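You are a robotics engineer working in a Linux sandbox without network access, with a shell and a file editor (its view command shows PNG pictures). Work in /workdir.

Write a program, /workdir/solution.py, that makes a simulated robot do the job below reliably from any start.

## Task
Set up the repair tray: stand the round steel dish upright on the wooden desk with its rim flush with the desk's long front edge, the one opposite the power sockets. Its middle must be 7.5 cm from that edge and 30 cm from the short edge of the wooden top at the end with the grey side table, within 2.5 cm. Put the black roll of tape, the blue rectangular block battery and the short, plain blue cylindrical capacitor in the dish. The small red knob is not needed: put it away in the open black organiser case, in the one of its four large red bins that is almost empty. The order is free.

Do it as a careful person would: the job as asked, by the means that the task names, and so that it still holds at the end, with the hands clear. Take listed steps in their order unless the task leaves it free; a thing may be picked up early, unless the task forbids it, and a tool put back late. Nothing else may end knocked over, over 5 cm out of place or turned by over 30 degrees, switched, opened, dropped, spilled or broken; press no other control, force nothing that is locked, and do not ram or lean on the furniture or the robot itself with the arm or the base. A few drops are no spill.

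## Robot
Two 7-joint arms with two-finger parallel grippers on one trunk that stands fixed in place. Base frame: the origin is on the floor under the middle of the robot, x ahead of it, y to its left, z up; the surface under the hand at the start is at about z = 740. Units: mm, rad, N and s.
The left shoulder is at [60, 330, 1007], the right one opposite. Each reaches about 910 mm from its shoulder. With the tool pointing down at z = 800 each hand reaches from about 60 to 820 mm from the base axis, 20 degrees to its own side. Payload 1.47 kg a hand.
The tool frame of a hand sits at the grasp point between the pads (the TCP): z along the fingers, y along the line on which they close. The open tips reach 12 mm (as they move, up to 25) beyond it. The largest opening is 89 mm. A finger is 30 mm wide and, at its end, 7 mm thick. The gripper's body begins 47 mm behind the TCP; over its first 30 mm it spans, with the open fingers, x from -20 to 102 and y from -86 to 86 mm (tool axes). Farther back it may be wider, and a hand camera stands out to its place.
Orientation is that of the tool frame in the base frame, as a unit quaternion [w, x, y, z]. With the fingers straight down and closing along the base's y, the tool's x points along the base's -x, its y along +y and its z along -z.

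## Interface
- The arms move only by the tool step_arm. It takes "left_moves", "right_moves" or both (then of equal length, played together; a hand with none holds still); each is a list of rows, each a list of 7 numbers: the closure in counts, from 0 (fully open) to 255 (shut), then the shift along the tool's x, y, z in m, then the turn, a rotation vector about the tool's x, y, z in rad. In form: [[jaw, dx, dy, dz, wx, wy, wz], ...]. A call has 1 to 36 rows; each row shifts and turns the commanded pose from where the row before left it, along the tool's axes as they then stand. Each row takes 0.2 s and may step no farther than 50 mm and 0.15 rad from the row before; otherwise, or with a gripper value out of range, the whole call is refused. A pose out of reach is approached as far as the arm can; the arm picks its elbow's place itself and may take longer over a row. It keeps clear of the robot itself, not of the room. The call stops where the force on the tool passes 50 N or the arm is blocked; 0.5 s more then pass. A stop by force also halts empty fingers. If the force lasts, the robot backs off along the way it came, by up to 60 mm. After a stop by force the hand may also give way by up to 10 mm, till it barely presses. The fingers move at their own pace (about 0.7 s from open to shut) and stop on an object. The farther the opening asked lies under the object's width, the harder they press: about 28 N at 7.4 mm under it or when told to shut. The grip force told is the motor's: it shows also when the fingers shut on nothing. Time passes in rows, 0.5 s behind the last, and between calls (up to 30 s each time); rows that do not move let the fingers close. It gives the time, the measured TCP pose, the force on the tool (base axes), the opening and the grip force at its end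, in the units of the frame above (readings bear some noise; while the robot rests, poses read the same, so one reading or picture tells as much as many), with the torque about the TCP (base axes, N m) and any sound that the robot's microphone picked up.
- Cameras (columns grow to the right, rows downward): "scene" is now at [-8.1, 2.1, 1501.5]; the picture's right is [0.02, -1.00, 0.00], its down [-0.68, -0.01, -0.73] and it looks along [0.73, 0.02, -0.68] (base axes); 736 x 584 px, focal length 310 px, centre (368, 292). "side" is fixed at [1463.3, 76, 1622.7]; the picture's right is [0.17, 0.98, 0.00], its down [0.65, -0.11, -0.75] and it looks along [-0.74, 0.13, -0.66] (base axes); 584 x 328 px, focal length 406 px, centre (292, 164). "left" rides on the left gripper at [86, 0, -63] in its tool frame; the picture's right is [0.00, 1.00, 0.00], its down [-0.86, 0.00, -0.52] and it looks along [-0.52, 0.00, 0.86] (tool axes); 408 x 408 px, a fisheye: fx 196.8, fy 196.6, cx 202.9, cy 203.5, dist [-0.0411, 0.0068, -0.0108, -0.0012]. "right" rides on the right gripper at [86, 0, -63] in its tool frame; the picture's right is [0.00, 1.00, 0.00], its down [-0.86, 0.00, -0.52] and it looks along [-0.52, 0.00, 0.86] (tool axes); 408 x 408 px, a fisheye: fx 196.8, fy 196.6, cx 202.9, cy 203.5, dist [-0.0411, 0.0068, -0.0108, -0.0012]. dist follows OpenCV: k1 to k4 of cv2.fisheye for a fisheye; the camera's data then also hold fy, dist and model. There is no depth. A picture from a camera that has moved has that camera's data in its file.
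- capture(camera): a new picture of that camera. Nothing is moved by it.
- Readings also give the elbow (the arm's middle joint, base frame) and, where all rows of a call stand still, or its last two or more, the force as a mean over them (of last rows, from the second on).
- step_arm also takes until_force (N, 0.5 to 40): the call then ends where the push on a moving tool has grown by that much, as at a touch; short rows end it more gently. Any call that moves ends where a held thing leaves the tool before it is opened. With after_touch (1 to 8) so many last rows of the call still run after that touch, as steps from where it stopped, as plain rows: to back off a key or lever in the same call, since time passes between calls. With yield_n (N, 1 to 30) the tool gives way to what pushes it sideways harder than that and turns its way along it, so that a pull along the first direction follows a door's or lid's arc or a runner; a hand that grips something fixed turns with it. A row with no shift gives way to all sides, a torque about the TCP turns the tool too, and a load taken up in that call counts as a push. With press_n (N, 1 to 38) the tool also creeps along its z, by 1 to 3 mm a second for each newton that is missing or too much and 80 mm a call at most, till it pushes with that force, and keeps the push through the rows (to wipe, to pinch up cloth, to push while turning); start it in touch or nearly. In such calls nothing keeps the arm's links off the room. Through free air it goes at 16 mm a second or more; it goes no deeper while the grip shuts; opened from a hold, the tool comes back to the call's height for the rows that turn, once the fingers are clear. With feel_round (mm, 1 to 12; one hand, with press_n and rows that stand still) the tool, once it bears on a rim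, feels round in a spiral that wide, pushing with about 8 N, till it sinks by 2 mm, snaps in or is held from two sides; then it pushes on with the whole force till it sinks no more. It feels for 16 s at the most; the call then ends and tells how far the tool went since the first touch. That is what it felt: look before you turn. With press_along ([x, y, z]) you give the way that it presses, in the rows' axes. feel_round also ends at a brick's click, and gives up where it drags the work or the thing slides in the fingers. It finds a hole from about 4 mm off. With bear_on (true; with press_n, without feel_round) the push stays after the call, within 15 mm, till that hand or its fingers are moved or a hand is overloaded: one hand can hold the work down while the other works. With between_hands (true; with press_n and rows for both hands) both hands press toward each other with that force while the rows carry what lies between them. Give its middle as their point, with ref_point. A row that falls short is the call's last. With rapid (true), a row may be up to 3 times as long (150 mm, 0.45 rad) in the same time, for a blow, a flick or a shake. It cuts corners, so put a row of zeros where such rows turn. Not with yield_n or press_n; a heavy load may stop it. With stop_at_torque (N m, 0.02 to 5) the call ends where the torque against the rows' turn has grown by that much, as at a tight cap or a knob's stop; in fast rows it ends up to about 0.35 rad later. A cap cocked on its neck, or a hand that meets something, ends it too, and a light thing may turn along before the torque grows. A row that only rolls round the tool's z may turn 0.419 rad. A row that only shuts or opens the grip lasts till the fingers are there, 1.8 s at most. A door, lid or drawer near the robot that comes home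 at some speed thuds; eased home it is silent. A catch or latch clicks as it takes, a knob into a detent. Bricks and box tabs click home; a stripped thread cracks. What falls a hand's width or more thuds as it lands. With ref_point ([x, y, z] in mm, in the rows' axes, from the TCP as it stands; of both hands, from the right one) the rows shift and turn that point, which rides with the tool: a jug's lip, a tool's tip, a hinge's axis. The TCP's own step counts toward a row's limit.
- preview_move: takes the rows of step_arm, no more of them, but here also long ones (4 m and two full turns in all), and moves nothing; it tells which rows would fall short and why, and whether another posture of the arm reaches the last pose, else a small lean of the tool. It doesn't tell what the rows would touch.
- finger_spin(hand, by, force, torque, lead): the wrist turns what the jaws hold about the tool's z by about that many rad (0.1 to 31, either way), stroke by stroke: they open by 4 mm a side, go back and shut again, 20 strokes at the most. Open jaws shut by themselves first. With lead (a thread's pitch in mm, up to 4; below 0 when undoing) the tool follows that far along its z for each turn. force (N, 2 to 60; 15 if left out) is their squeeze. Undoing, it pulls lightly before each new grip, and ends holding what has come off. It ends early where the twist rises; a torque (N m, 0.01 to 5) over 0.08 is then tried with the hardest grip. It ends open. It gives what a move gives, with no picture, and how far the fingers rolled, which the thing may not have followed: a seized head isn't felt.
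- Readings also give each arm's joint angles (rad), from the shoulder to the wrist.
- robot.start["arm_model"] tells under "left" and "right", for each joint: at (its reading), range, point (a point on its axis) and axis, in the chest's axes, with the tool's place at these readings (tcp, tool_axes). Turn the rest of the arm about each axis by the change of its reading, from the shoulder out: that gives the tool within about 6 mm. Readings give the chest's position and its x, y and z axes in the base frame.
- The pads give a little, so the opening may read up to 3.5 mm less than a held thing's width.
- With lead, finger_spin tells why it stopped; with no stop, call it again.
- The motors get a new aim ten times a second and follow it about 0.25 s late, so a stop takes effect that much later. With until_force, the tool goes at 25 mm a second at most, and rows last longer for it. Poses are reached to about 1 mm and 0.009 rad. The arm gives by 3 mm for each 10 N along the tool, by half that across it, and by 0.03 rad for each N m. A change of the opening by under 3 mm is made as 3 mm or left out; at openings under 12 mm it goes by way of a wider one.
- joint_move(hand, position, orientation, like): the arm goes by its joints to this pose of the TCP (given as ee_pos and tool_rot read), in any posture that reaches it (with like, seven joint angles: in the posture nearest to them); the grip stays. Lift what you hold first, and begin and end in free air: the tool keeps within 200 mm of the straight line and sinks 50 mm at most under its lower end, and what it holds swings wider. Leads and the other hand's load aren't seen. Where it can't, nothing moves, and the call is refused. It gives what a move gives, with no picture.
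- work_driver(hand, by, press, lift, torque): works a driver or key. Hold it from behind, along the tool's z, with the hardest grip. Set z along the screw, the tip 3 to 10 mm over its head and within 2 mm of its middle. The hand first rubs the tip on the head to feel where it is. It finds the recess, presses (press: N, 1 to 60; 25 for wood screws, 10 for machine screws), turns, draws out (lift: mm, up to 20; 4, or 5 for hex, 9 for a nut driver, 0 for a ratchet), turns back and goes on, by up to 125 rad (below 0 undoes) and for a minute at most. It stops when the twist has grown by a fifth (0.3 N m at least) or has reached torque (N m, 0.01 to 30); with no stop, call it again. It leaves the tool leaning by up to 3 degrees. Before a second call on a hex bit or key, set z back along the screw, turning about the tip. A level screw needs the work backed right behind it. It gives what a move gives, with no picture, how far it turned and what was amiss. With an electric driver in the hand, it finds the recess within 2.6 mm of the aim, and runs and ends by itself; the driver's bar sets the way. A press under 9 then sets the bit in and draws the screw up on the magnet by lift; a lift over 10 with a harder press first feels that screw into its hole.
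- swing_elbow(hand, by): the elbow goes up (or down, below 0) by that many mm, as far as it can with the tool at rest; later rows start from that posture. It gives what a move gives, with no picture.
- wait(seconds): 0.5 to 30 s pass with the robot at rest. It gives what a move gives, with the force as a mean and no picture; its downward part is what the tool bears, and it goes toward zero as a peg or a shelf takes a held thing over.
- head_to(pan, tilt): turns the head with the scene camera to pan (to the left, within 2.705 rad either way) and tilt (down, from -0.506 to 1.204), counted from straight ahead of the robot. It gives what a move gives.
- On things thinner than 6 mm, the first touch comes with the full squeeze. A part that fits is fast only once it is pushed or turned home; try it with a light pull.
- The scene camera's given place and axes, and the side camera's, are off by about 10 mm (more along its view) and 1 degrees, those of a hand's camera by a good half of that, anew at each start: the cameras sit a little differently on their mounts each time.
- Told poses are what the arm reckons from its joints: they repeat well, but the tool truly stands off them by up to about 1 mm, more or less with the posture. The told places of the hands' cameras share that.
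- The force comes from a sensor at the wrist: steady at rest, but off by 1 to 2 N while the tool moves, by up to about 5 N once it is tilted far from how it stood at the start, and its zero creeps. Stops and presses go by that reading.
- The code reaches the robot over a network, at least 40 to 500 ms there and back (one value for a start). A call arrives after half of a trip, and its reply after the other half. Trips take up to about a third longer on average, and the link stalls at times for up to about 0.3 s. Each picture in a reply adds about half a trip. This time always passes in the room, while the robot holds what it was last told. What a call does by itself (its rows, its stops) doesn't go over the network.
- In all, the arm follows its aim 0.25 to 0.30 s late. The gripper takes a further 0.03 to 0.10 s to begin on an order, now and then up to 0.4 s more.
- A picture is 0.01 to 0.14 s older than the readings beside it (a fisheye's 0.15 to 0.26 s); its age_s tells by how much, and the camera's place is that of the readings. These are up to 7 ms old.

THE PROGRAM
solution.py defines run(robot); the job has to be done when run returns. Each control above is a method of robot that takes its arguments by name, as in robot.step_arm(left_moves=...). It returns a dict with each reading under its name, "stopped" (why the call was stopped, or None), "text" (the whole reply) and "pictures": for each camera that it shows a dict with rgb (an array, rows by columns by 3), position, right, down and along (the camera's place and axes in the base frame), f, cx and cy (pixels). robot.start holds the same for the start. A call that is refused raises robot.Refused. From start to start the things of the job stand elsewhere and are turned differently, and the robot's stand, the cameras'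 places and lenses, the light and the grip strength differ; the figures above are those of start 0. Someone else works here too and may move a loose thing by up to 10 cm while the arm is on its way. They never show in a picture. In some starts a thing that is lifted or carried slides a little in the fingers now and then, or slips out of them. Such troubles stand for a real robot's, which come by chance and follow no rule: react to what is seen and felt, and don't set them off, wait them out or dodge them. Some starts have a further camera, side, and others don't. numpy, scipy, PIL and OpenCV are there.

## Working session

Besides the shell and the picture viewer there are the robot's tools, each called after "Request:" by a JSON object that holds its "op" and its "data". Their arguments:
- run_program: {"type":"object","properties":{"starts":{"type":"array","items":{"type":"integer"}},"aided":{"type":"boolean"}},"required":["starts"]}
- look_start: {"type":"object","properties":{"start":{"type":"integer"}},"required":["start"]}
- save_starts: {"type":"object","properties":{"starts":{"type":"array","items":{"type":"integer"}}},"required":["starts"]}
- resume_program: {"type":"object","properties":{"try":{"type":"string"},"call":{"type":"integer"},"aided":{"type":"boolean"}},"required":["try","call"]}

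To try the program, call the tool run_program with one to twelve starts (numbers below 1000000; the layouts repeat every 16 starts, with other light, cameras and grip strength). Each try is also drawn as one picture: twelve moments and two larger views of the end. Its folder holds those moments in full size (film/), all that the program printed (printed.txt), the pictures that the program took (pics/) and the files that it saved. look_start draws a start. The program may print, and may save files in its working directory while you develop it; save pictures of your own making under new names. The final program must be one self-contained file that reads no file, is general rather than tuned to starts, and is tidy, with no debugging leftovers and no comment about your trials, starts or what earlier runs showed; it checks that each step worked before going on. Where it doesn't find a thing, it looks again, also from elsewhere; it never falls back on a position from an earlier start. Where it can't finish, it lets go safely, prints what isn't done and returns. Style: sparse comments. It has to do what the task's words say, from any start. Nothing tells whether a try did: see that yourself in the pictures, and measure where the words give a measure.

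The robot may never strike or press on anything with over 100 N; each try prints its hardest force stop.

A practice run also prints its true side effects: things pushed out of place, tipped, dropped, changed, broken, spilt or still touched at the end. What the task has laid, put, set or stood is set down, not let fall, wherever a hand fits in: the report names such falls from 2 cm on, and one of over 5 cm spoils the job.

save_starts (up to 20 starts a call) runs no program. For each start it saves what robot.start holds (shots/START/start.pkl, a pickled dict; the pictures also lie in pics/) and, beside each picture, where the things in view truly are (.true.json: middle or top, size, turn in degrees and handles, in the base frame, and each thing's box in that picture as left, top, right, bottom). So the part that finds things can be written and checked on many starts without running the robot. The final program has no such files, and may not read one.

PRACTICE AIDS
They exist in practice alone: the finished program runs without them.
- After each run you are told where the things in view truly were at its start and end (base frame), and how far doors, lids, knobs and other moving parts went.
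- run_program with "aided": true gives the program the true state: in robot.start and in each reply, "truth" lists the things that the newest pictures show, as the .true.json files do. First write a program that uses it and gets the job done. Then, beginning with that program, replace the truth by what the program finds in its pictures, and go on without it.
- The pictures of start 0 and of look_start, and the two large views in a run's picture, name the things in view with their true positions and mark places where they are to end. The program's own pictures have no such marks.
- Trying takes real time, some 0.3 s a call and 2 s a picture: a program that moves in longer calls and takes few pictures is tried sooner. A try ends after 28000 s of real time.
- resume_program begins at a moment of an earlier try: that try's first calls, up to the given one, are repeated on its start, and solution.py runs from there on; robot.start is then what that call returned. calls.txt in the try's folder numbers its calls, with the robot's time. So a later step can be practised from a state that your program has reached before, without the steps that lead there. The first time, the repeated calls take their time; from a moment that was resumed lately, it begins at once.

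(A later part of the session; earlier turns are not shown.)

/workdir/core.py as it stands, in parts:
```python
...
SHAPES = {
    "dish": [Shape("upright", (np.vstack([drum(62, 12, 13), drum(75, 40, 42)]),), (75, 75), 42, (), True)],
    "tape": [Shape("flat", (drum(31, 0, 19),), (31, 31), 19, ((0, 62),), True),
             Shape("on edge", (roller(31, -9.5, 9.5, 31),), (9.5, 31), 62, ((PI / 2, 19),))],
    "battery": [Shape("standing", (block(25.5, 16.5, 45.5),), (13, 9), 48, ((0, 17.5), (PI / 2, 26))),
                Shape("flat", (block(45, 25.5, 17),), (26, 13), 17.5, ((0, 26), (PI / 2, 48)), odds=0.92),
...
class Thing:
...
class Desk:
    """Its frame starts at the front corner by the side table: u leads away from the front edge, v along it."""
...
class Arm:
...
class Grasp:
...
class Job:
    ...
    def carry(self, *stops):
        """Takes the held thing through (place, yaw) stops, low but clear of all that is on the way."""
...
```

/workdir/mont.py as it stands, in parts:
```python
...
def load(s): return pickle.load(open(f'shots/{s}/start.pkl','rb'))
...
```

```bash
cd /workdir && sed -n 1,215p runs/005_start0/log.txt
```

```text
  find_desk (array([353. , -61.4]), np.float64(0.8), 740.0)
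  #1 5.5s r 350,-550,1000 y-0.05 o88.8 F[-0.2, 0.1, 0.0] 
  #2 13.1s l 478,224,876 y1.58 o88.8 F[0.1, -0.6, 0.5] 
  #4 pic
  #5 17.7s l 483,271,877 y0.01 o88.8 F[0.0, -0.3, 0.2] 
  #7 pic
  #8 20.8s l 526,112,877 y0.02 o88.8 F[-0.2, -0.2, -0.3] 
  #10 pic
  #11 25.4s l 479,197,878 y-1.56 o88.8 F[0.1, -0.3, 0.1] 
  #13 pic
  #14 29.7s l 491,153,805 y-0.39 o16.3 F[0.3, -0.2, -0.1] 
  #15 33.5s l 490,152,765 y-0.39 o16.3 F[-0.2, 0.3, 0.7] stopped in row 16 (left hand): the force on the tool changed by as much as was asked; the 
  calibrate (array([ -1.1,   3.2, -13.7]), array([-0.27,  0.27,  0.66]))
  #16 39.6s l 353,550,999 y0.04 o16.3 F[0.5, -0.3, 0.4] 
  #17 44.1s r 481,96,876 y-1.56 o88.8 F[-0.1, 0.3, 0.0] 
  #19 pic
  #20 48.5s r 526,12,876 y0.02 o88.8 F[-0.2, 0.0, 0.1] 
  #22 pic
  #23 51.8s r 484,171,876 y0.01 o88.8 F[-0.2, -0.1, -0.5] 
  #25 pic
  #26 56.4s r 480,125,876 y1.58 o88.8 F[-0.4, -0.3, -0.1] 
  #28 pic
  calibrate (array([ 3.4, -3.1, -7.7]), array([-0.06,  0.18, -0.28]))
  find_desk (array([349.6, -49.9]), np.float64(-0.0), np.float64(739.9))
> survey []
  #29 62.8s r 514,121,967 y0.01 o88.8 F[0.2, -0.1, -0.3] 
  #31 pic
  find_things dish@511,348,740 q0.91 e2.5 | tape@548,228,740 q0.77 e0.6 | batt@412,137,740 q0.91 e1.1/1deg | capa@532,78,740 q0.93 e0.1/-0deg | knob@652,64,740 q0.97 e0.3
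> stow_knob []
  #32 69.4s r 745,-245,936 y2.30 o88.8 F[-0.2, 0.1, -0.8] 
  #34 pic
  find_bin (array([ 739.6, -259.9]), -0.0, 0.96)
  #35 74.1s r 653,64,814 y1.81 o88.8 F[0.5, -0.3, 0.6] 
  #37 pic
  find_things capa@532,78,740 q0.95 e0.5/2deg | knob@652,64,740 q0.97 e0.3
  #38 77.6s r 652,64,812 y1.81 o48.0 F[0.1, 0.1, -0.1] 
  #39 80.1s r 652,64,770 y1.81 o48.0 F[-0.3, 0.0, -0.1] 
  #40 81.8s r 652,64,770 y1.81 o19.5 F[-0.3, 0.1, 0.0] 
  pick right knob w20 o48 room5.4
  #41 84.4s r 689,29,797 y0.91 o19.5 F[-0.3, 0.2, 0.0]  [knob 688,28,775 t0]
  #42 87.7s r 729,-260,829 y0.00 o19.5 F[0.1, 0.1, -0.2]  [knob 728,-259,807 t1]
  #44 pic
  find_bin (array([ 767.5, -328.3]), 0.14, 0.93)
  #45 91.2s r 730,-261,829 y0.00 o19.5 F[0.0, -0.2, 0.0]  [knob 730,-261,807 t1]
  #46 92.8s r 730,-261,817 y0.00 o19.5 F[0.0, 0.6, 0.7] stopped in row 5 (right hand): the force on the tool changed by as much as was asked; the  [knob 729,-261,796 t1]
! stow_knob the knob met something on its way down
> let_go []
  #47 96.1s r 640,1,796 y0.00 o19.5 F[0.1, 0.5, -0.1]  [knob 639,1,775 t1]
  #48 97.0s r 640,-1,797 y0.00 o19.5 F[-0.2, 0.3, 0.2]  [knob 640,-1,775 t1]
  #49 99.1s r 639,0,770 y0.00 o19.5 F[-0.1, 0.0, -0.1]  [knob 639,1,749 t1]
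  #50 100.7s r 639,0,770 y0.00 o28.5 F[-0.3, -0.1, 0.1] 
  #51 102.4s r 640,0,855 y0.00 o28.5 F[0.0, 0.1, 0.1] 
  #52 103.3s r 640,0,855 y0.00 o28.5 F[-0.2, 0.2, -0.3] 
> survey []
  #53 105.2s r 513,120,967 y-0.00 o88.8 F[0.1, 0.4, -0.3] 
  #55 pic
  find_things dish@511,348,740 q0.90 e2.2 | tape@547,228,740 q0.79 e0.5 | batt@412,138,740 q0.90 e1.6/-1deg | capa@532,78,740 q0.94 e0.3/1deg | knob@639,1,740 q0.90 e0.6
> put_in_dish ['tape']
  #56 112.7s r 350,-549,1001 y-0.05 o88.8 F[-0.2, 0.3, 0.2] 
  #57 116.7s l 547,230,819 y-0.73 o88.8 F[0.1, -0.5, 0.3] 
  #59 pic
  find_things tape@547,229,740 q0.91 e0.7 | batt@409,136,740 q0.94 e2.7/7deg | capa@532,79,740 q0.91 e1.0/3deg | knob(skirt down)@627,344,740 q0.52 e344.5
  #60 120.0s l 546,229,819 y-0.73 o88.8 F[0.1, -0.5, 0.1] 
  #61 123.1s l 546,228,763 y-0.73 o88.8 F[0.0, -0.5, 0.1] 
  #62 124.8s l 546,228,763 y-0.73 o60.8 F[-0.1, -0.6, 0.1] 
  pick left tape w62 o88.8 room14.1
  plan_in_dish ('16,-14', np.float64(-0.78))
  #63 127.5s l 526,335,817 y-0.77 o17.6 F[0.3, -0.4, 0.4] stopped in row 6 (left hand): the held thing left the tool; the commanded pose is now the  [tape 525,324,763 t0]
! put_in_dish left arm: stopped in row 6 (left hand): the held thing left the tool; the commanded pose is now the measured one
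> let_go []
  #64 129.2s l 526,335,817 y-0.78 o32.8 F[0.2, -0.5, 0.3] 
  #65 130.6s l 527,334,855 y-0.78 o32.8 F[-0.2, -0.2, 0.1] 
> survey []
  #66 132.7s l 514,121,967 y0.00 o88.8 F[-0.5, -0.4, -0.1] 
  #68 pic
  find_things dish@511,349,740 q0.90 e1.5 | tape@524,325,754 q0.76 e0.8 | batt@412,138,740 q0.89 e1.3/-0deg | capa@532,79,740 q0.94 e0.9/0deg | knob@639,1,740 q0.90 e1.5
  #69 137.2s l 445,348,878 y0.00 o88.8 F[0.0, -0.4, 0.4] 
  #71 pic
  find_things dish@510,351,740 q0.88 e0.6 | tape@524,324,754 q0.85 e0.8
> move_dish []
  #72 141.4s l 572,413,836 y-0.79 o29.6 F[-0.7, -0.6, 0.3] 
  #74 pic
  see_dish ('0,-1', 'dish@510,350,740 q0.93 e0.1')
  #75 143.8s l 570,409,821 y-0.79 o29.6 F[-0.2, -0.1, 0.2] 
  #76 146.3s l 561,400,782 y-0.78 o29.6 F[-0.1, -0.3, -0.1] 
  #77 147.8s l 561,400,782 y-0.79 o5.6 F[-1.9, -1.3, 2.5] 
  #78 149.2s l 561,401,795 y-0.78 o5.6 F[-0.1, -0.5, -3.5]  [dish 512,351,767 t5] [tape 527,326,769 t5]
  #80 pic
  #81 153.1s l 476,301,798 y-0.78 o5.6 F[-0.3, -0.4, -3.1]  [dish 426,251,773 t4] [tape 441,226,774 t4]
  #83 pic
  #84 156.5s l 476,301,785 y-0.78 o5.6 F[1.5, 1.5, 0.6]  [dish 426,251,762 t2] [tape 441,226,764 t2]
  #85 158.5s l 476,301,785 y-0.78 o25.9 F[0.4, -0.7, 0.3] 
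  #86 160.8s l 486,311,834 y-0.79 o25.9 F[-0.2, -0.3, -0.1] 
> survey []
  #87 163.3s l 514,120,967 y-0.00 o88.8 F[0.0, -0.1, 0.2] 
  #89 pic
  find_things dish@427,251,740 q0.75 e1.6 | tape@441,227,754 q0.77 e0.7 | batt@412,138,740 q0.89 e1.3/0deg | capa@532,79,740 q0.94 e1.0/1deg | knob@639,1,740 q0.90 e1.2
  #90 168.0s l 360,251,876 y0.00 o88.8 F[-0.4, 0.0, 0.5] 
  #92 pic
  find_things dish@426,252,740 q0.63 e0.2 | tape@441,226,754 q0.85 e0.3 | batt@411,138,740 q0.90 e0.8/-8deg
> put_in_dish ['capacitor']
  #93 172.5s l 532,79,811 y-0.12 o88.8 F[0.3, -0.6, 0.1] 
  #95 pic
  find_things capa@532,78,740 q0.92 e0.6/-0deg | knob@639,1,740 q0.95 e1.0
  #96 176.0s l 532,78,812 y-0.14 o44.0 F[0.1, -0.4, 0.2] 
  #97 178.5s l 532,78,767 y-0.14 o44.0 F[-0.1, -0.2, 0.1]  [capacitor 526,-27,748 t84]
  #98 180.2s l 532,78,768 y-0.14 o0.0 F[-0.1, -0.2, 0.1] 
! pick the fingers missed the capacitor (opening 0.0 mm)
! put_in_dish the fingers missed the capacitor (opening 0.0 mm)
> let_go []
  #99 181.7s l 532,78,768 y-0.14 o16.0 F[0.0, -0.3, 0.2] 
  #100 183.6s l 532,78,855 y-0.14 o16.0 F[0.1, -0.4, 0.2] 
> survey []
  #101 185.1s l 514,120,967 y-0.00 o88.8 F[0.4, -0.1, -0.1] 
  #103 pic
  find_things dish@427,251,740 q0.75 e1.6 | tape@441,226,754 q0.77 e0.3 | batt@412,138,740 q0.87 e1.3/1deg | capa@519,-28,740 q0.89 e0.9/3deg | knob@639,1,740 q0.90 e1.0
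  #104 189.8s l 360,251,877 y-0.00 o88.8 F[0.2, 0.0, 0.1] 
  #106 pic
  find_things dish@426,252,740 q0.62 e0.1 | tape@441,226,754 q0.84 e0.4 | batt@411,138,740 q0.90 e1.0/-7deg
> put_in_dish ['battery']
  #107 194.9s l 412,138,825 y-1.44 o88.8 F[0.2, -0.1, -0.1] 
  #109 pic
  find_things tape@441,226,754 q0.75 e0.4 | batt@411,139,740 q0.85 e1.5/-1deg
  #110 198.2s l 411,138,824 y-1.49 o54.1 F[0.1, 0.0, 0.1] 
  #111 200.5s l 411,138,786 y-1.49 o54.1 F[0.2, -0.1, 0.2] 
  #112 202.0s l 411,138,786 y-1.49 o26.9 F[0.1, -0.2, 0.2] 
  pick left battery w26 o54 room21.9
  plan_in_dish ('16,25', np.float64(-1.45))
  #113 204.7s l 441,278,840 y-1.44 o26.9 F[0.2, -0.2, -0.4]  [battery 442,277,818 t0]
  #115 pic
  see_dish ('0,-0', 'dish@426,252,740 q0.62 e0.3')
  #116 207.1s l 443,276,840 y-1.44 o26.9 F[0.3, -0.2, -0.1] 
  #117 210.3s l 443,279,800 y-1.44 o26.9 F[0.5, -0.4, 0.7] stopped in row 11 (left hand): the force on the tool changed by as much as was asked; the  [battery 443,277,778 t0]
  #118 211.9s l 441,279,801 y-1.44 o35.5 F[0.2, -0.2, 0.1] 
  #119 213.2s l 442,278,855 y-1.44 o35.5 F[0.0, 0.0, 0.4] 
> survey []
  #120 216.1s l 514,120,968 y0.00 o88.8 F[0.2, -0.3, 0.4] 
  #122 pic
  find_things dish@428,251,740 q0.76 e1.8 | tape@441,226,754 q0.76 e0.6 | batt@442,280,754 q0.90 e2.9/-86deg | capa@520,-28,740 q0.89 e0.5/3deg | knob@639,1,740 q0.90 e1.2
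  #123 220.5s l 361,251,876 y0.00 o88.8 F[0.0, 0.0, 0.5] 
  #125 pic
  find_things dish@426,252,740 q0.64 e0.3 | tape@441,226,754 q0.84 e0.5 | batt@446,263,754 q0.64 e14.2/84deg
> stow_knob []
  #126 225.4s l 350,550,1001 y0.05 o88.8 F[0.5, -0.3, 0.1] 
  #127 230.6s r 640,0,813 y0.52 o88.8 F[-0.1, -0.2, 0.2] 
  #129 pic
  find_things knob@639,1,740 q0.92 e0.7
  #130 234.0s r 638,-0,812 y0.52 o48.3 F[0.1, 0.1, -0.2] 
  #131 236.6s r 639,1,769 y0.52 o48.3 F[-0.1, -0.5, 0.3] 
  #132 238.2s r 639,1,770 y0.52 o18.4 F[-0.1, -0.1, 0.6] 
  pick right knob w20 o48 room42.7
  #133 240.0s r 705,-5,796 y0.13 o18.4 F[-0.2, -0.4, 0.0]  [knob 705,-5,775 t1]
  #134 242.3s r 731,-259,829 y0.01 o18.4 F[-0.6, 0.5, -0.2]  [knob 730,-259,808 t2]
  #136 pic
  find_bin (array([ 767.5, -328.3]), 0.14, 0.93)
  #137 244.9s r 730,-260,829 y-0.00 o18.4 F[-0.2, 0.2, 0.2] 
  #138 246.6s r 730,-259,817 y-0.00 o19.2 F[-0.1, 0.3, 0.9] stopped in row 5 (right hand): the force on the tool changed by as much as was asked; the  [knob 729,-259,796 t2]
! stow_knob the knob met something on its way down
> let_go []
  #139 249.9s r 640,-0,794 y-0.00 o19.2 F[-0.4, 0.0, 0.0]  [knob 639,0,773 t2]
  #140 250.8s r 640,1,795 y-0.00 o19.2 F[0.0, 0.1, 0.5] 
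  #141 253.0s r 639,-1,770 y-0.00 o19.2 F[-0.1, 0.0, 0.2]  [knob 638,0,749 t2]
  #142 254.5s r 639,-1,770 y-0.00 o28.0 F[0.0, 0.0, 0.1] 
  #143 257.0s r 640,-0,854 y-0.00 o28.0 F[-0.2, 0.2, 0.5] 
  #144 258.0s r 640,-0,854 y-0.00 o28.0 F[0.1, 0.5, 0.4] 
> survey []
  #145 260.0s r 513,121,966 y-0.00 o88.8 F[0.1, 0.1, 0.7] 
  #147 pic
  find_things dish@428,251,740 q0.71 e2.3 | batt@444,277,754 q0.91 e0.9/53deg | capa@519,-28,740 q0.88 e0.6/2deg | knob@639,-0,740 q0.89 e1.0
  #148 265.1s r 363,251,877 y-0.00 o88.8 F[-0.4, -0.3, 0.1] 
  #150 pic
  find_things dish@427,252,740 q0.68 e0.5 | tape@441,226,754 q0.86 e0.5 | batt@447,261,754 q0.64 e16.3/85deg
> put_in_dish ['capacitor']
  #151 273.4s r 352,-550,998 y-0.05 o88.8 F[0.2, 0.1, 0.3] 
  #152 277.7s l 520,-28,811 y0.21 o88.8 F[-0.2, -0.5, -0.2] 
  #154 pic
  find_things capa@520,-27,740 q0.93 e0.8/0deg | knob@638,0,740 q0.98 e0.2
  #155 280.7s l 520,-27,812 y0.17 o44.5 F[0.5, 0.1, 0.3] 
  #156 283.2s l 520,-27,768 y0.17 o44.5 F[0.0, -0.3, 0.2] 
  #157 284.9s l 520,-27,768 y0.17 o16.0 F[-0.1, -0.2, 0.2]  [capacitor 526,-26,749 t88]
  pick left capacitor w16 o44 room44.6
  plan_in_dish ('-27,21', np.float64(0.62))
  #158 288.7s l 399,273,840 y0.62 o16.0 F[0.1, -0.2, 0.0]  [capacitor 404,277,820 t88]
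  #160 pic
  see_dish ('1,1', 'dish@427,253,740 q0.86 e1.5')
  #161 291.0s l 400,275,840 y0.62 o16.0 F[0.1, -0.1, 0.1] 
  #162 294.7s l 401,274,782 y0.62 o16.0 F[0.3, -0.4, 0.3]  [capacitor 405,278,762 t88]
  #163 296.2s l 401,274,782 y0.62 o24.8 F[0.2, -0.4, 0.4] 
  #164 297.7s l 401,275,855 y0.62 o24.8 F[0.1, -0.3, 0.3] 
> survey []
  #165 300.4s l 513,121,966 y0.00 o88.8 F[0.3, -0.2, 0.1] 
  #167 pic
  find_things dish@428,251,740 q0.80 e1.8 | tape@441,227,754 q0.79 e0.6 | capa(standing)@410,270,754 q0.52 e4.6 | batt@440,281,754 q0.90 e5.1/-89deg | knob@638,1,740 q0.89 e0.6
  #168 305.5s l 362,251,877 y0.00 o88.8 F[0.2, -0.3, 0.8] 
  #170 pic
  find_things dish@426,252,740 q0.70 e0.1 | tape@441,226,754 q0.85 e0.5 | capa@400,274,754 q0.96 e6.1/63deg | batt@447,263,754 q0.64 e14.9/86deg
> stow_knob []
  #171 311.4s l 349,549,1000 y0.05 o88.8 F[0.3, -0.5, 0.1] 
  #172 316.6s r 639,0,814 y0.52 o88.8 F[-0.2, -0.2, 0.3] 
  #174 pic
  find_things knob@638,0,740 q0.92 e0.2
  #175 320.3s r 638,0,812 y0.53 o48.0 F[-0.3, 0.3, 0.3] 
  #176 322.8s r 639,-0,769 y0.52 o48.0 F[0.2, 0.2, 0.1] 
  #177 324.5s r 639,-0,769 y0.52 o18.9 F[-0.3, -0.1, 0.0] 
  pick right knob w20 o48 room43.1
  #178 326.3s r 706,-4,797 y0.13 o18.9 F[-0.3, 0.1, 0.3]  [knob 705,-4,776 t0]
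  #179 329.4s r 730,-260,829 y-0.00 o18.9 F[0.4, 0.3, 0.1]  [knob 729,-260,809 t0]
  #181 pic
  find_bin (array([ 767.5, -328.3]), 0.14, 0.92)
  #182 331.9s r 730,-260,829 y0.01 o18.9 F[0.1, 0.4, 0.2] 
  #183 333.6s r 729,-260,817 y0.01 o18.9 F[-0.1, 0.2, 1.2] stopped in row 5 (right hand): the force on the tool changed by as much as was asked; the  [knob 729,-259,796 t1]
! stow_knob the knob met something on its way down
> let_go []
  #184 336.8s r 641,-0,796 y0.01 o19.2 F[-0.3, -0.2, -0.1]  [knob 641,0,775 t0]
  #185 338.5s r 640,-0,796 y0.01 o19.2 F[0.0, -0.1, 0.5]  [knob 639,0,775 t0]
```

View /workdir/runs/005_start0/film.png

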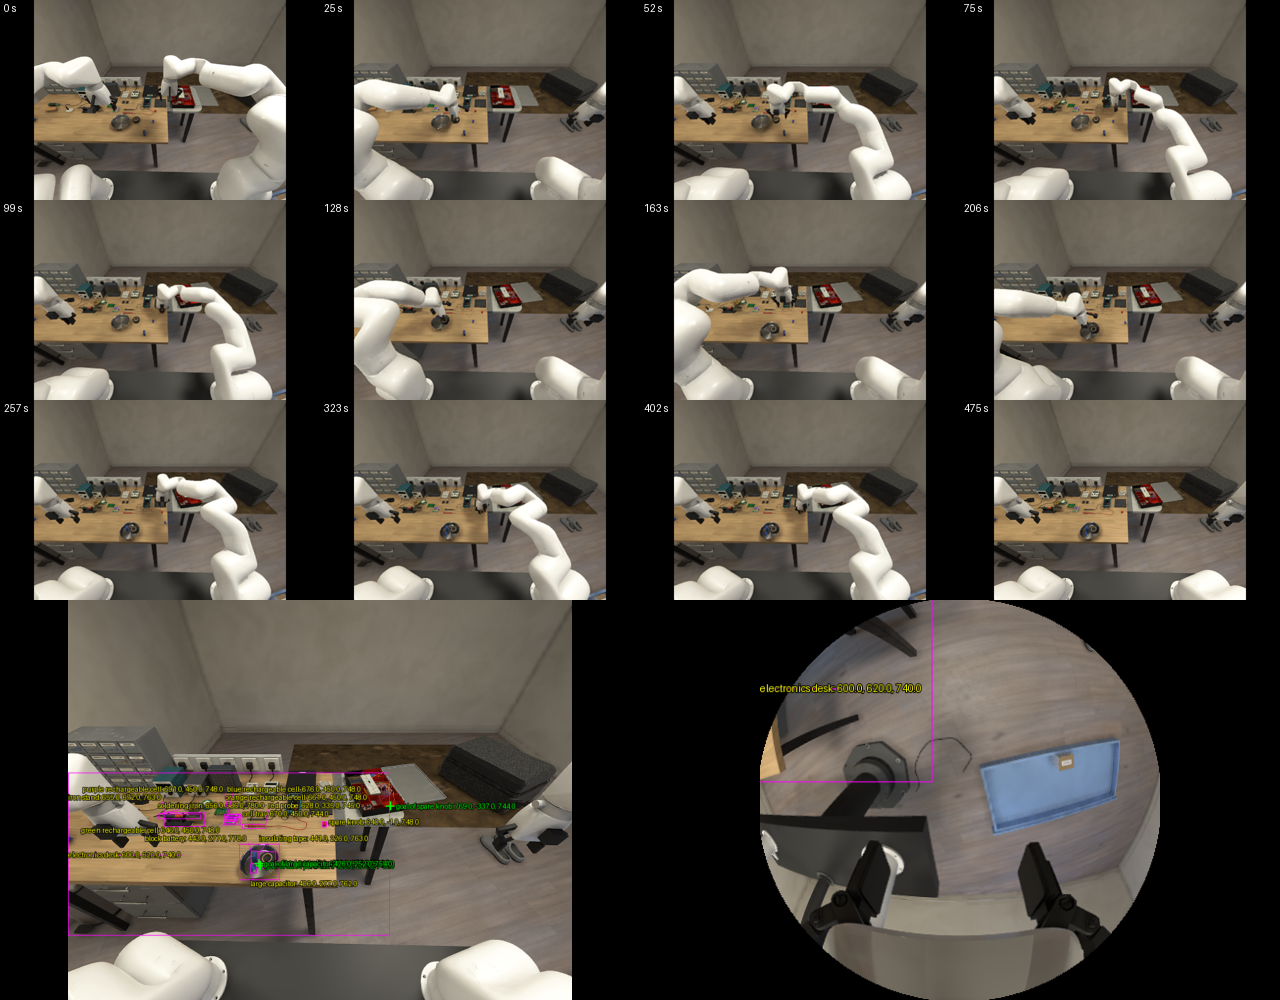

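```bash
cd /workdir && cat > sheet.py <<'EOF'
import pickle,sys,numpy as np,cv2
run=sys.argv[1]; ns=[int(a) for a in sys.argv[2:]]
S={s['n']:s for s in pickle.load(open(f'runs/{run}/shots.pkl','rb'))}
ims=[]
for n in ns:
    im=cv2.resize(S[n]['pic']['rgb'][...,::-1].copy(),(612,612),interpolation=cv2.INTER_CUBIC)
    cv2.putText(im,str(n),(5,20),0,0.7,(0,255,255),2); ims.append(im)
w=min(3,len(ims))
while len(ims)%w: ims.append(ims[0]*0)
cv2.imwrite('view/sheet.png',np.vstack([np.hstack(ims[i:i+w]) for i in range(0,len(ims),w)]))
EOF
python sheet.py 005_start0 34 37 44
python - <<'EOF'
import pickle
S=pickle.load(open('/workdir/runs/005_start0/shots.pkl','rb'))
for s in S:
    if s['n'] in (31,34,37,44,55,136):
        print(s['n'],[(t['name'],t.get('centre') or t.get('top'),t.get('yaw'),t.get('size')) for t in s['truth'] if any(k in t['name'] for k in ('case','bin','switch','organ'))])
EOF
sed -n 38,48p runs/005_start0/calls.txt | cut -c1-300
```

```text
31 [('front corner bin', [740.0, -261.0, 744.0], -90.0, [97.0, 72.0])]
34 [('front corner bin', [740.0, -261.0, 744.0], -90.0, [97.0, 72.0]), ('front corner bin', [740.0, -261.0, 765.0], -90.0, [105.0, 80.0, 45.0])]
37 [('front corner bin', [740.0, -261.0, 744.0], -90.0, [97.0, 72.0]), ('front case latch', [767.0, -93.0, 765.0], None, None)]
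44 [('front corner bin', [767.0, -330.0, 744.0], -79.0, [97.0, 72.0]), ('push switch', [713.0, -221.0, 774.0], 166.0, [8.0, 8.0, 12.0]), ('push switch', [724.0, -215.0, 773.0], -78.0, [8.0, 8.0, 12.0]), ('push switch', [710.0, -207.0, 778.0], -174.0, [8.0, 8.0, 12.0]), ('push switch', [724.0, -204.0, 773.0], 25.0, [8.0, 8.0, 12.0]), ('display bin', [770.0, -248.0, 765.0], -78.0, [53.0, 79.0, 45.0]), ('push switch', [715.0, -197.0, 774.0], 172.0, [8.0, 8.0, 12.0]), ('push switch', [731.0, -194.0, 774.0], 75.0, [8.0, 8.0, 12.0]), ('push switch bin', [721.0, -203.0, 765.0], -79.0, [54.0, 40.0, 45.0])]
55 [('front corner bin', [767.0, -330.0, 744.0], -79.0, [97.0, 72.0])]
136 [('front corner bin', [767.0, -330.0, 744.0], -79.0, [97.0, 72.0]), ('push switch', [713.0, -221.0, 774.0], 141.0, [8.0, 8.0, 12.0]), ('push switch', [724.0, -215.0, 773.0], -78.0, [8.0, 8.0, 12.0]), ('push switch', [710.0, -208.0, 778.0], -174.0, [8.0, 8.0, 12.0]), ('push switch', [724.0, -204.0, 773.0], 28.0, [8.0, 8.0, 12.0]), ('display bin', [771.0, -248.0, 765.0], -78.0, [53.0, 79.0, 45.0]), ('push switch', [715.0, -197.0, 774.0], 88.0, [8.0, 8.0, 12.0]), ('push switch', [731.0, -194.0, 774.0], 75.0, [8.0, 8.0, 12.0]), ('push switch bin', [721.0, -203.0, 765.0], -79.0, [54.0, 40.0, 45.0])]
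38 77.6 s step_arm
39 80.1 s step_arm
40 81.8 s step_arm
41 84.4 s step_arm
42 87.7 s step_arm
43 89.1 s wait
44 89.2 s capture
45 91.2 s step_arm
46 92.8 s step_arm
47 96.1 s step_arm
48 97.0 s step_arm
```

View /workdir/view/sheet.png

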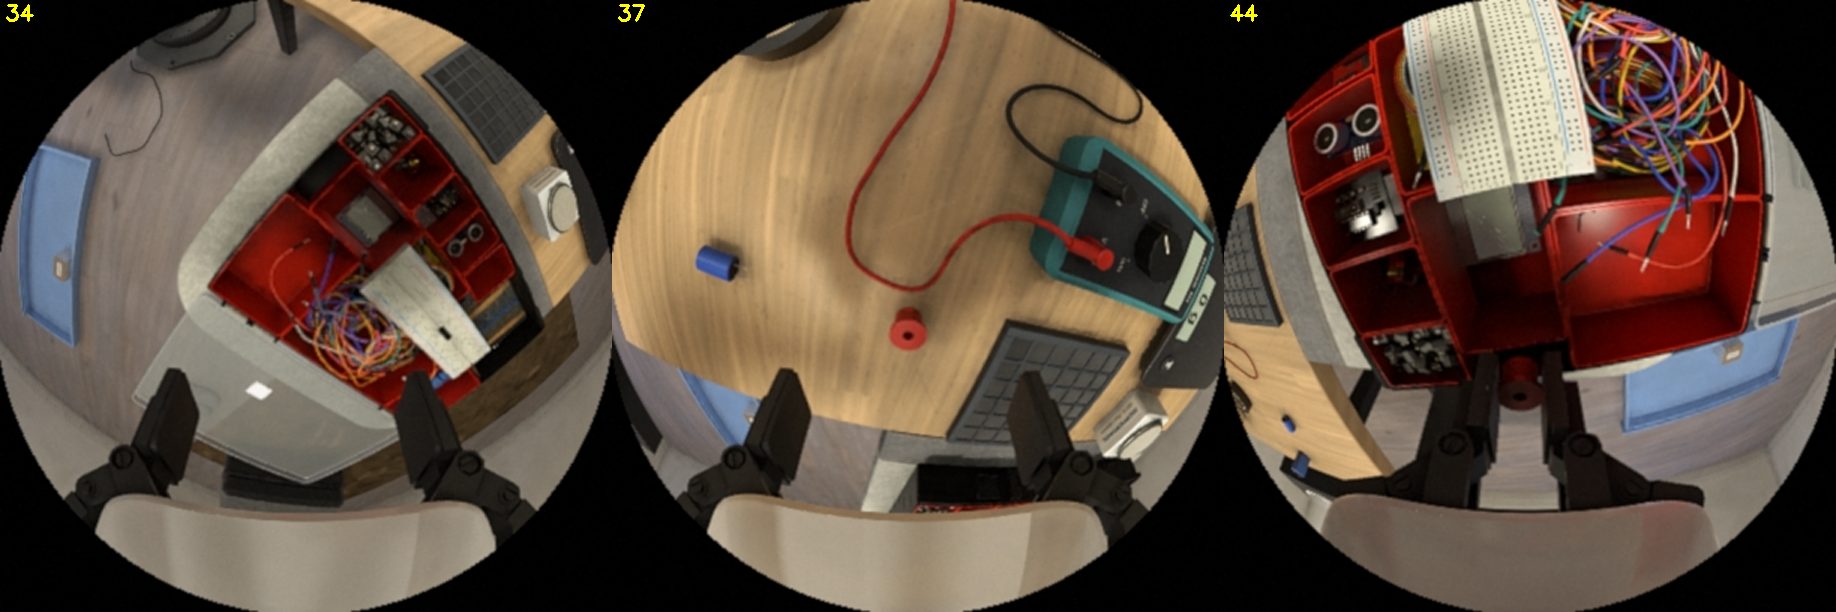

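```bash
cd /workdir && diff runs/005_start0/solution.py solution.py && echo same; cp solution.py /tmp/keep.py
cat core.py > solution.py
cat >> solution.py <<'EOF'

def run(robot):
    job=Job(robot); arm=job.right; arm.jaw=255
    job.desk=Desk(np.array([349.6,-49.9]),0.0,739.9)
    g=Grasp(arm,Thing('knob',SHAPES['knob'][0],np.array([652.,64.]),0.0,739.9,1.0),1.81,20,48,5,5)
    job.held=g
    c=Arm.call
    def cc(self,control,**k):
        r=c(self,control,**k); print(np.round(np.array(k.get('right_moves')),3)); print(r['text'][:1500]); raise SystemExit
    Arm.call=cc
    try: job.carry((np.array([730.,-5.]),0.0),(np.array([730.,-260.]),0.0))
    except SystemExit: pass
EOF
grep -n "class Thing" -A12 core.py; grep -n "class Desk" -A8 core.py; grep -n '"arm_model"' core.py
```

```text
same
253:class Thing:
254-    name: str
255-    shape: Shape
256-    xy: np.ndarray
257-    yaw: float
258-    base: float
259-    quality: float = 1.0
260-    score: float = 0.0
261-
262-    def solids(self):
263-        return [np.c_[s[:, :2] @ turn2(self.yaw).T + self.xy, s[:, 2] + self.base] for s in self.shape.solids]
264-
265-    def points(self):
279:class Desk:
280-    """Its frame starts at the front corner by the side table: u leads away from the front edge, v along it."""
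281-    corner: np.ndarray
282-    angle: float
283-    z: float
284-
285-    def place(self, uv):
286-        return self.corner + np.asarray(uv, float) @ turn2(self.angle).T
287-
579:        self.shoulder = np.add(readings["chest position"], readings["arm_model"][name]["point"][0])
```

```bash
cd /workdir && python - <<'EOF'
import pickle,re
s=pickle.load(open('shots/0/start.pkl','rb'))
t=open('solution.py').read()
t=t.replace("    job=Job(robot); arm=job.right; arm.jaw=255","    print(list(robot.start))\n    robot.start.setdefault('arm_model',%r); robot.start.setdefault('chest position',[0,0,1007])\n    job=Job(robot); arm=job.right; arm.jaw=255"%{k:{'point':s['arm_model'][k]['point']} for k in ('left','right')})
open('solution.py','w').write(t)
EOF
```

```text
(no output)
```

Request:
{"op": "resume_program", "data": {"try": "005_start0", "call": 40, "aided": true}}

```text
start 0: the program ran to its end; ended at 84 s after 1 calls; force stops 0; side effects: spare knob is still touched; picture: runs/006_start0/film.png
truly, at the start (base frame, mm): steel parts dish middle [510.0, 350.0, 761.0], turned -90.0 degrees; electronics desk top [600.0, 620.0, 740.0], turned -90.0 degrees; insulating tape middle [547.0, 228.0, 749.0], turned -83.0 degrees; parts dish top [510.0, 350.0, 754.0], turned -90.0 degrees; block battery middle [411.0, 137.0, 764.0], turned -174.0 degrees; large capacitor middle [538.0, 77.0, 748.0], turned -98.0 degrees; spare knob middle [652.0, 64.0, 748.0], turned 22.0 degrees; front corner bin top [740.0, -261.0, 744.0], turned -90.0 degrees; push switch bin middle [720.0, -127.0, 765.0], turned -90.0 degrees; front case latch middle [767.0, -93.0, 765.0], turned to 178.0 degrees (shut 0.0, open 178.0); red test lead middle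 [640.0, 156.0, 746.0]; brass potentiometer bin middle [760.0, -127.0, 765.0], turned -90.0 degrees; new carbon filter middle [765.0, 18.0, 745.0], turned -90.0 degrees; display bin middle [760.0, -181.0, 765.0], turned -90.0 degrees; stepper driver board middle [800.0, -120.0, 764.0], turned -89.0 degrees; driver board bin middle [800.0, -127.0, 765.0], turned -90.0 degrees
truly, at the end (base frame, mm): steel parts dish middle [510.0, 350.0, 761.0], turned -90.0 degrees; electronics desk top [600.0, 620.0, 740.0], turned -90.0 degrees; insulating tape middle [547.0, 228.0, 749.0], turned -83.0 degrees; parts dish top [510.0, 350.0, 754.0], turned -90.0 degrees; block battery middle [411.0, 137.0, 764.0], turned -174.0 degrees; large capacitor middle [538.0, 77.0, 748.0], turned -98.0 degrees; spare knob middle [688.0, 28.0, 775.0], turned -29.0 degrees; front corner bin top [740.0, -261.0, 744.0], turned -90.0 degrees; new carbon filter middle [765.0, 18.0, 745.0], turned -90.0 degrees; red test lead plug middle [710.0, 140.0, 779.0], turned -90.0 degrees; black test lead plug middle [710.0, 170.0, 779.0], turned -90.0 degrees; red test lead middle [640.0, 156.0, 746.0]; meter dial middle [760.0, 155.0, 778.0], turned to 0.0 degrees (shut 0.0, open 270.0); front case latch middle [767.0, -93.0, 765.0], turned to 178.0 degrees (shut 0.0, open 178.0); multimeter middle [770.0, 155.0, 758.0], turned -90.0 degrees; push switch middle [707.0, -128.0, 779.0], turned -180.0 degrees
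truly, parts that move: front case latch turns from 0 (shut) to 178 (open) degrees: 178 at the start, 178 to 178 on the way, 178 at the end; meter dial turns from 0 (shut) to 270 (open) degrees: 0 at the start, 0 to 0 on the way, 0 at the end
00e+00  1.29e-01]
 [ 2.55e+02 -4.00e-03  6.00e-03  0.00e+00  0.00e+00 -0.00e+00  1.29e-01]
 [ 2.55e+02 -3.00e-03  7.00e-03  0.00e+00  0.00e+00 -0.00e+00  1.29e-01]
 [ 2.55e+02 -2.00e-03  7.00e-03  0.00e+00  0.00e+00 -0.00e+00  1.29e-01]
 [ 2.55e+02 -1.00e-03  7.00e-03  0.00e+00  0.00e+00 -0.00e+00  1.29e-01]
 [ 2.55e+02 -0.00e+00  7.00e-03  0.00e+00  0.00e+00 -0.00e+00  1.29e-01]
 [ 2.55e+02  0.00e+00  7.00e-03  0.00e+00  0.00e+00 -0.00e+00  1.29e-01]
 [ 2.55e+02  1.00e-03  7.00e-03  0.00e+00 -0.00e+00 -0.00e+00  1.29e-01]
 [ 2.55e+02  2.00e-03  7.00e-03  0.00e+00 -0.00e+00 -0.00e+00  1.29e-01]
 [ 2.55e+02  3.00e-03  7.00e-03  0.00e+00 -0.00e+00 -0.00e+00  1.29e-01]
 [ 2.55e+02  4.00e-03  6.00e-03  0.00e+00  0.00e+00 -0.00e+00  1.29e-01]
 [ 2.55e+02  5.00e-03  6.00e-03  0.00e+00  0.00e+00 -0.00e+00  1.29e-01]
 [ 2.55e+02  0.00e+00  1.40e-02 -1.60e-02  0.00e+00  0.00e+00  0.00e+00]
 [ 2.55e+02  0.00e+00  1.40e-02 -1.60e-02  0.00e+00  0.00e+00  0.00e+00]
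 [ 2.55e+02  0.00e+00  2.80e-02  0.00e+00  0.00e+00  0.00e+00  0.00e+00]
 [ 2.55e+02  0.00e+00  2.80e-02  0.00e+00  0.00e+00  0.00e+00  0.00e+00]
 [ 2.55e+02  0.00e+00  2.80e-02  0.00e+00  0.00e+00  0.00e+00  0.00e+00]
 [ 2.55e+02  0.00e+00  2.80e-02  0.00e+00  0.00e+00  0.00e+00  0.00e+00]
 [ 2.55e+02  0.00e+00  2.80e-02  0.00e+00  0.00e+00  0.00e+00  0.00e+00]
 [ 2.55e+02  0.00e+00  2.80e-02  0.00e+00  0.00e+00  0.00e+00  0.00e+00]
 [ 2.55e+02  0.00e+00  2.80e-02  0.00e+00  0.00e+00  0.00e+00  0.00e+00]
 [ 2.55e+02  0.00e+00  2.80e-02  0.00e+00  0.00e+00  0.00e+00  0.00e+00]]
time_s: 84.4
left_ee_pos: [352.7, 550.8, 999.1]
left_tool_rot: [0.003, 1.0, 0.021, -0.002]
left_contact_force: [0.2, -0.4, 0.1]
left_wrist_torque: [0.05, 0.02, -0.01]
left_opening: 16.3
left_grasp_force: 0.1
left_joint angles: [0.03, -0.445, -0.583, 2.302, -0.25, 1.234, -0.379]
left_elbow: [-25.9, 362.0, 1290.0]
right_ee_pos: [688.8, 28.3, 795.9]
right_tool_rot: [-0.002, 0.899, 0.438, 0.002]
right_contact_force: [-0.3, 0.3, -0.1]
right_wrist_torque: [-0.04, -0.03, 0.0]
right_opening: 19.5
right_grasp_force: 28.6
right_joint angles: [0.372, 1.422, 0.942, 0.367, -0.929, 1.497, -0.243]
right_elbow: [318.8, -183.9, 1020.0]
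right hand out of reach, approached as far as the arm can: row 9 (row 9: the arm is stretched; short by 9.0 mm and 0.122 rad)
right joints allow a turn about the tool's z of: [3.491, -2.793]
chest position: [0.1, -0.1, 1007.1]
chest axes: [[1.0, 0.0, 0.0], [0.0, 1.0, 0.0], [0.0, 0.0, 1.0]]
head pan, tilt: [0.021, 0.75]
```

```bash
cd /workdir && cat src/a_vision.py && sed -n 300,325p src/d_job.py
```

```text
"""Sets up the repair tray: dish to the desk's front edge, tape, battery and capacitor into it, knob into its bin."""
from collections import Counter
from dataclasses import dataclass, replace
from functools import partial

import cv2
import numpy as np
from scipy import ndimage
from scipy.optimize import least_squares, minimize
from scipy.spatial.transform import Rotation

PI = np.pi


def heading(angle):
    return np.array([np.cos(angle), np.sin(angle)])


def turn2(angle):
    c, s = np.cos(angle), np.sin(angle)
    return np.array([[c, -s], [s, c]])


def at_height(xy, z):
    xy = np.asarray(xy, float)
    return np.concatenate([xy, np.full(xy.shape[:-1] + (1,), float(z))], -1)


def blur(image, sigma):
    return cv2.GaussianBlur(np.asarray(image, np.float32), (0, 0), sigma)


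def ramp(value, low, high):
    return np.clip((value - low) / (high - low), 0, 1)


def disc(radius):
    return cv2.getStructuringElement(cv2.MORPH_ELLIPSE, (2 * int(radius) + 1,) * 2)


def opened(mask, radius):
    return cv2.morphologyEx(mask.astype(np.uint8), cv2.MORPH_OPEN, disc(radius)) > 0


def shrunk(mask, radius):
    return cv2.erode(mask.astype(np.uint8), disc(radius)) > 0


def grid(low, high, step=1.0):
    axes = [np.arange(a, b, step) for a, b in zip(low, high)]
    return np.stack(np.meshgrid(*axes, indexing="ij"), -1)


# ---------------------------------------------------------------- pictures

class View:
    """A picture with its camera; `fix` is the error of the camera's mount (shift, turn) in its own axes."""

    def __init__(self, picture, fix=np.zeros(6)):
        self.rgb = np.asarray(picture["rgb"])
        self.told_axes = np.array([picture["right"], picture["down"], picture["along"]], float).T
        self.told_place = np.array(picture["position"], float)
        self.lens = picture["dist"] if picture.get("model") == "fisheye" else None
        self.focal = np.array([picture["f"], picture.get("fy", picture["f"])])
        self.centre = np.array([picture["cx"], picture["cy"]])
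        self.correct(fix)
        rows, columns = np.indices(self.rgb.shape[:2])
        self.valid = np.ones(rows.shape, bool)
        if self.lens is not None:
            self.valid = np.hypot(columns - self.centre[0], rows - self.centre[1]) < 0.487 * len(rows)
            self.valid &= rows < self.centre[1] + 0.42 * self.focal[1]
        self.read_colours()

    def correct(self, fix):
        self.place = self.told_place + self.told_axes @ fix[:3]
        self.axes = self.told_axes @ Rotation.from_rotvec(fix[3:]).as_matrix()

    def read_colours(self):
        """Colour channels are taken relative to the desk's wood, which removes the camera's colour cast."""
        r, g, b = np.moveaxis(np.log(blur(self.rgb, 0.6) + 6), -1, 0)
        warm, pink, self.light = r - b, r + b - 2 * g, (r + g + b) / 3
        likely = self.valid & (warm - 2 * pink > 0.45) & (warm < 0.85) & (abs(pink + 0.14) < 0.14) & (self.light > 4.2)
        tone = (0.55, -0.14, 4.85)
        if likely.sum() > 800:
            tone = [np.median(channel[likely]) for channel in (warm, pink, self.light)]
        self.warm, self.pink, self.light = warm - tone[0], pink - tone[1], self.light - tone[2]
        self.wood = (ramp(self.warm - self.pink, -0.38, -0.18) * ramp(abs(self.pink), 0.22, 0.14)
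                     * ramp(self.warm, 0.7, 0.5) * ramp(self.light, -1.6, -1.2) * self.valid)
        self.green = ramp(self.pink, -0.1, -0.25)
        self.red = ramp(self.pink, 0.2, 0.45) * ramp(self.warm, -0.4, -0.2)

    def bend(self, angle):
        k, a = self.lens, angle * angle
        return angle * (1 + a * (k[0] + a * (k[1] + a * (k[2] + a * k[3]))))

    def project(self, points):
        q = (points - self.place) @ self.axes
        if self.lens is None:
            return q[..., :2] / np.maximum(q[..., 2:], 1.0) * self.focal + self.centre
        off = np.hypot(q[..., 0], q[..., 1]) + 1e-9
        angle = np.minimum(np.arctan2(off, q[..., 2]), 1.35)
        return q[..., :2] * (self.bend(angle) / off)[..., None] * self.focal + self.centre

    def on_plane(self, pixels, z):
        m = (np.asarray(pixels, float) - self.centre) / self.focal
        if self.lens is None:
            rays = at_height(m, 1)
        else:
            off = np.hypot(m[..., 0], m[..., 1]) + 1e-9
            table = np.linspace(0, 1.35, 400)
            angle = np.interp(off, self.bend(table), table)
            rays = np.concatenate([m * (np.sin(angle) / off)[..., None], np.cos(angle)[..., None]], -1)
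        rays = rays @ self.axes.T
        return self.place[:2] + rays[..., :2] * (z - self.place[2]) / np.minimum(rays[..., 2:], -1e-3)

    def sample(self, channel, points):
        """The channel's values where these points of the room appear."""
        pixels = np.moveaxis(self.project(points), -1, 0)[::-1]
        return ndimage.map_coordinates(np.asarray(channel, np.float32), pixels, order=1)

    def sees(self, points):
        return self.sample(self.valid, points) > 0.99

    def outline(self, solids):
        """The pixels covered by convex solids, each given by its corners."""
        mask = np.zeros(self.valid.shape, np.uint8)
        steps = np.linspace(0, 1, 8, endpoint=False)[:, None]
        for corners in solids:
            q = (corners - self.place) @ self.axes
            hull = corners[cv2.convexHull(np.float32(q[:, :2] / np.maximum(q[:, 2:], 1)), returnPoints=False)[:, 0]]
            border = hull[:, None] + steps * (np.roll(hull, -1, 0) - hull)[:, None]
            cv2.fillPoly(mask, [np.rint(self.project(border.reshape(-1, 3))).astype(np.int32)], 1)
        return mask > 0

    def hide(self, mask):
        self.valid &= shrunk(~mask, 2)
        self.wood *= self.valid


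def wood_grain(view, points):
    wood = shrunk(view.sample(view.wood, points) > 0.9, 4).astype(np.float32)
    light = view.sample(view.light, points) * wood
    fine, coarse = (blur(light, s) / (blur(wood, s) + 1e-6) for s in (1.0, 4.0))
    return np.clip(fine - coarse, -0.04, 0.04) * wood, wood


def match_grain(a, b, points, reach, half=32):
    """Patches of wood found again in a second view: where they lie in each, and how sharply the match is pinned."""
    (grain_a, wood_a), (grain_b, wood_b) = a, b
    pad = half + reach
    for i in range(pad, len(points) - pad, half):
        for j in range(pad, points.shape[1] - pad, half):
            patch = np.s_[i - half:i + half + 1, j - half:j + half + 1]
            if (wood_a[patch] * wood_b[patch]).mean() < 0.6:
                continue
            window = grain_b[i - pad:i + pad + 1, j - pad:j + pad + 1]
            score = cv2.matchTemplate(window, grain_a[patch], cv2.TM_CCORR_NORMED)
            r, c = np.unravel_index(score.argmax(), score.shape)
            if score[r, c] < 0.45 or not (1 < r < 2 * reach - 1 and 1 < c < 2 * reach - 1):
                continue
            s = score[r - 2:r + 3:2, c - 2:c + 3:2]
            slope = np.array([s[2, 1] - s[0, 1], s[1, 2] - s[1, 0]]) / 4
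            cross = (s[2, 2] + s[0, 0] - s[0, 2] - s[2, 0]) / 4
            curve = -np.array([[s[2, 1] + s[0, 1] - 2 * s[1, 1], cross], [cross, s[1, 2] + s[1, 0] - 2 * s[1, 1]]]) / 4
            values, vectors = np.linalg.eigh(curve)
            if values[0] > 1e-4:
                shift = np.array([r, c]) - reach + np.clip(np.linalg.solve(curve, slope), -1, 1)
                yield points[i, j], points[i, j] + [*shift, 0], np.sqrt(values / 0.03)[:, None] * vectors.T


def calibrate(views, low, high, z):
    """The mount error of a hand camera that makes its views of the desk's grain agree, or None."""
    points = at_height(grid(low, high), z)
    spread = np.array([6, 6, 6, 0.012, 0.012, 0.012])
    fix, errors = np.zeros(6), []
    for reach, tolerance in ((30, 1.5), (10, 0.7), (5, 0.4)):
        for view in views:
            view.correct(fix)
        grains = [wood_grain(view, points) for view in views]
        pairs = []
        for i, a in enumerate(views):
            for j, b in enumerate(views[:i]):
                found = list(match_grain(grains[i], grains[j], points, reach))
                if found:
                    in_a, in_b, weight = map(np.array, zip(*found))
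                    pairs.append((a, a.project(in_a), b, b.project(in_b), weight))
        if not pairs:
            return None

        def misfit(x):
            for view in views:
                view.correct(x * spread)
            gaps = [np.einsum("nij,nj->ni", w, a.on_plane(pa, z) - b.on_plane(pb, z)) for a, pa, b, pb, w in pairs]
            return np.concatenate([np.concatenate(gaps).ravel(), 0.25 * tolerance * x])

        x = least_squares(misfit, fix / spread, loss="soft_l1", f_scale=tolerance).x
        x = least_squares(misfit, x, loss="cauchy", f_scale=tolerance).x
        fix, errors = x * spread, np.linalg.norm(misfit(x)[:-6].reshape(-1, 2), axis=1)
    return fix if np.sum(errors < 1.0) >= 20 else None
            raise Trouble(f"the {grasp.thing.name} met something on its way down")
        arm.work_fingers(arm.opening + 9)
        self.held = None
        arm.move(pose(arm.here()[:2], self.desk.z + CROSSING, yaw), step=20)
        self.things[grasp.thing.name] = grasp.thing_at(goal)

    def plan_in_dish(self, grasp):
        """A place and turn in the dish with room for the fingers that leaves room for what is still to come."""
        dish, arm, floor = self.things["dish"], grasp.arm, self.desk.z + DISH_FLOOR
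        obstacles, boxes = self.obstacles(), grasp.boxes(floor)
        obstacles = obstacles[(obstacles[:, 2] > floor) & (np.linalg.norm(obstacles[:, :2] - dish.xy, axis=1) < 150)]
        spots = dish.xy + np.vstack([circle(r, int(r * 0.8) + 1) for r in (0, 10, 17, 21, 25, 30, 34, 38)])
        free = np.linalg.norm(spots[:, None] - obstacles[:, :2], axis=2).min(1)
        to_come = [name for name in CONTENTS if name != grasp.thing.name and not self.in_dish(name)]
        now, best = arm.here()[3], None
        for xy, own in zip(spots, free):
            if own < min(grasp.thing.shape.half):
                continue
            left_over = np.minimum(free, np.linalg.norm(spots - xy, axis=1) - max(grasp.thing.shape.half)).max()
            for yaw in arm.bearing(xy) + np.arange(-8, 9) * PI / 12:
                room = clearance(boxes, xy, yaw, obstacles)
                merit = (min(room, 6) + 0.25 * left_over if to_come else min(room, 12)) - 0.5 * abs(yaw - now)
                if (best is None or merit > best[0]) and arm.spare_reach(grasp.pose_over(xy, floor + 55, yaw)) > 0:
                    best = merit, room, xy, yaw
        if best is None or best[1] < -2:
            raise Trouble(f"there is no room in the dish for the {grasp.thing.name}")
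```

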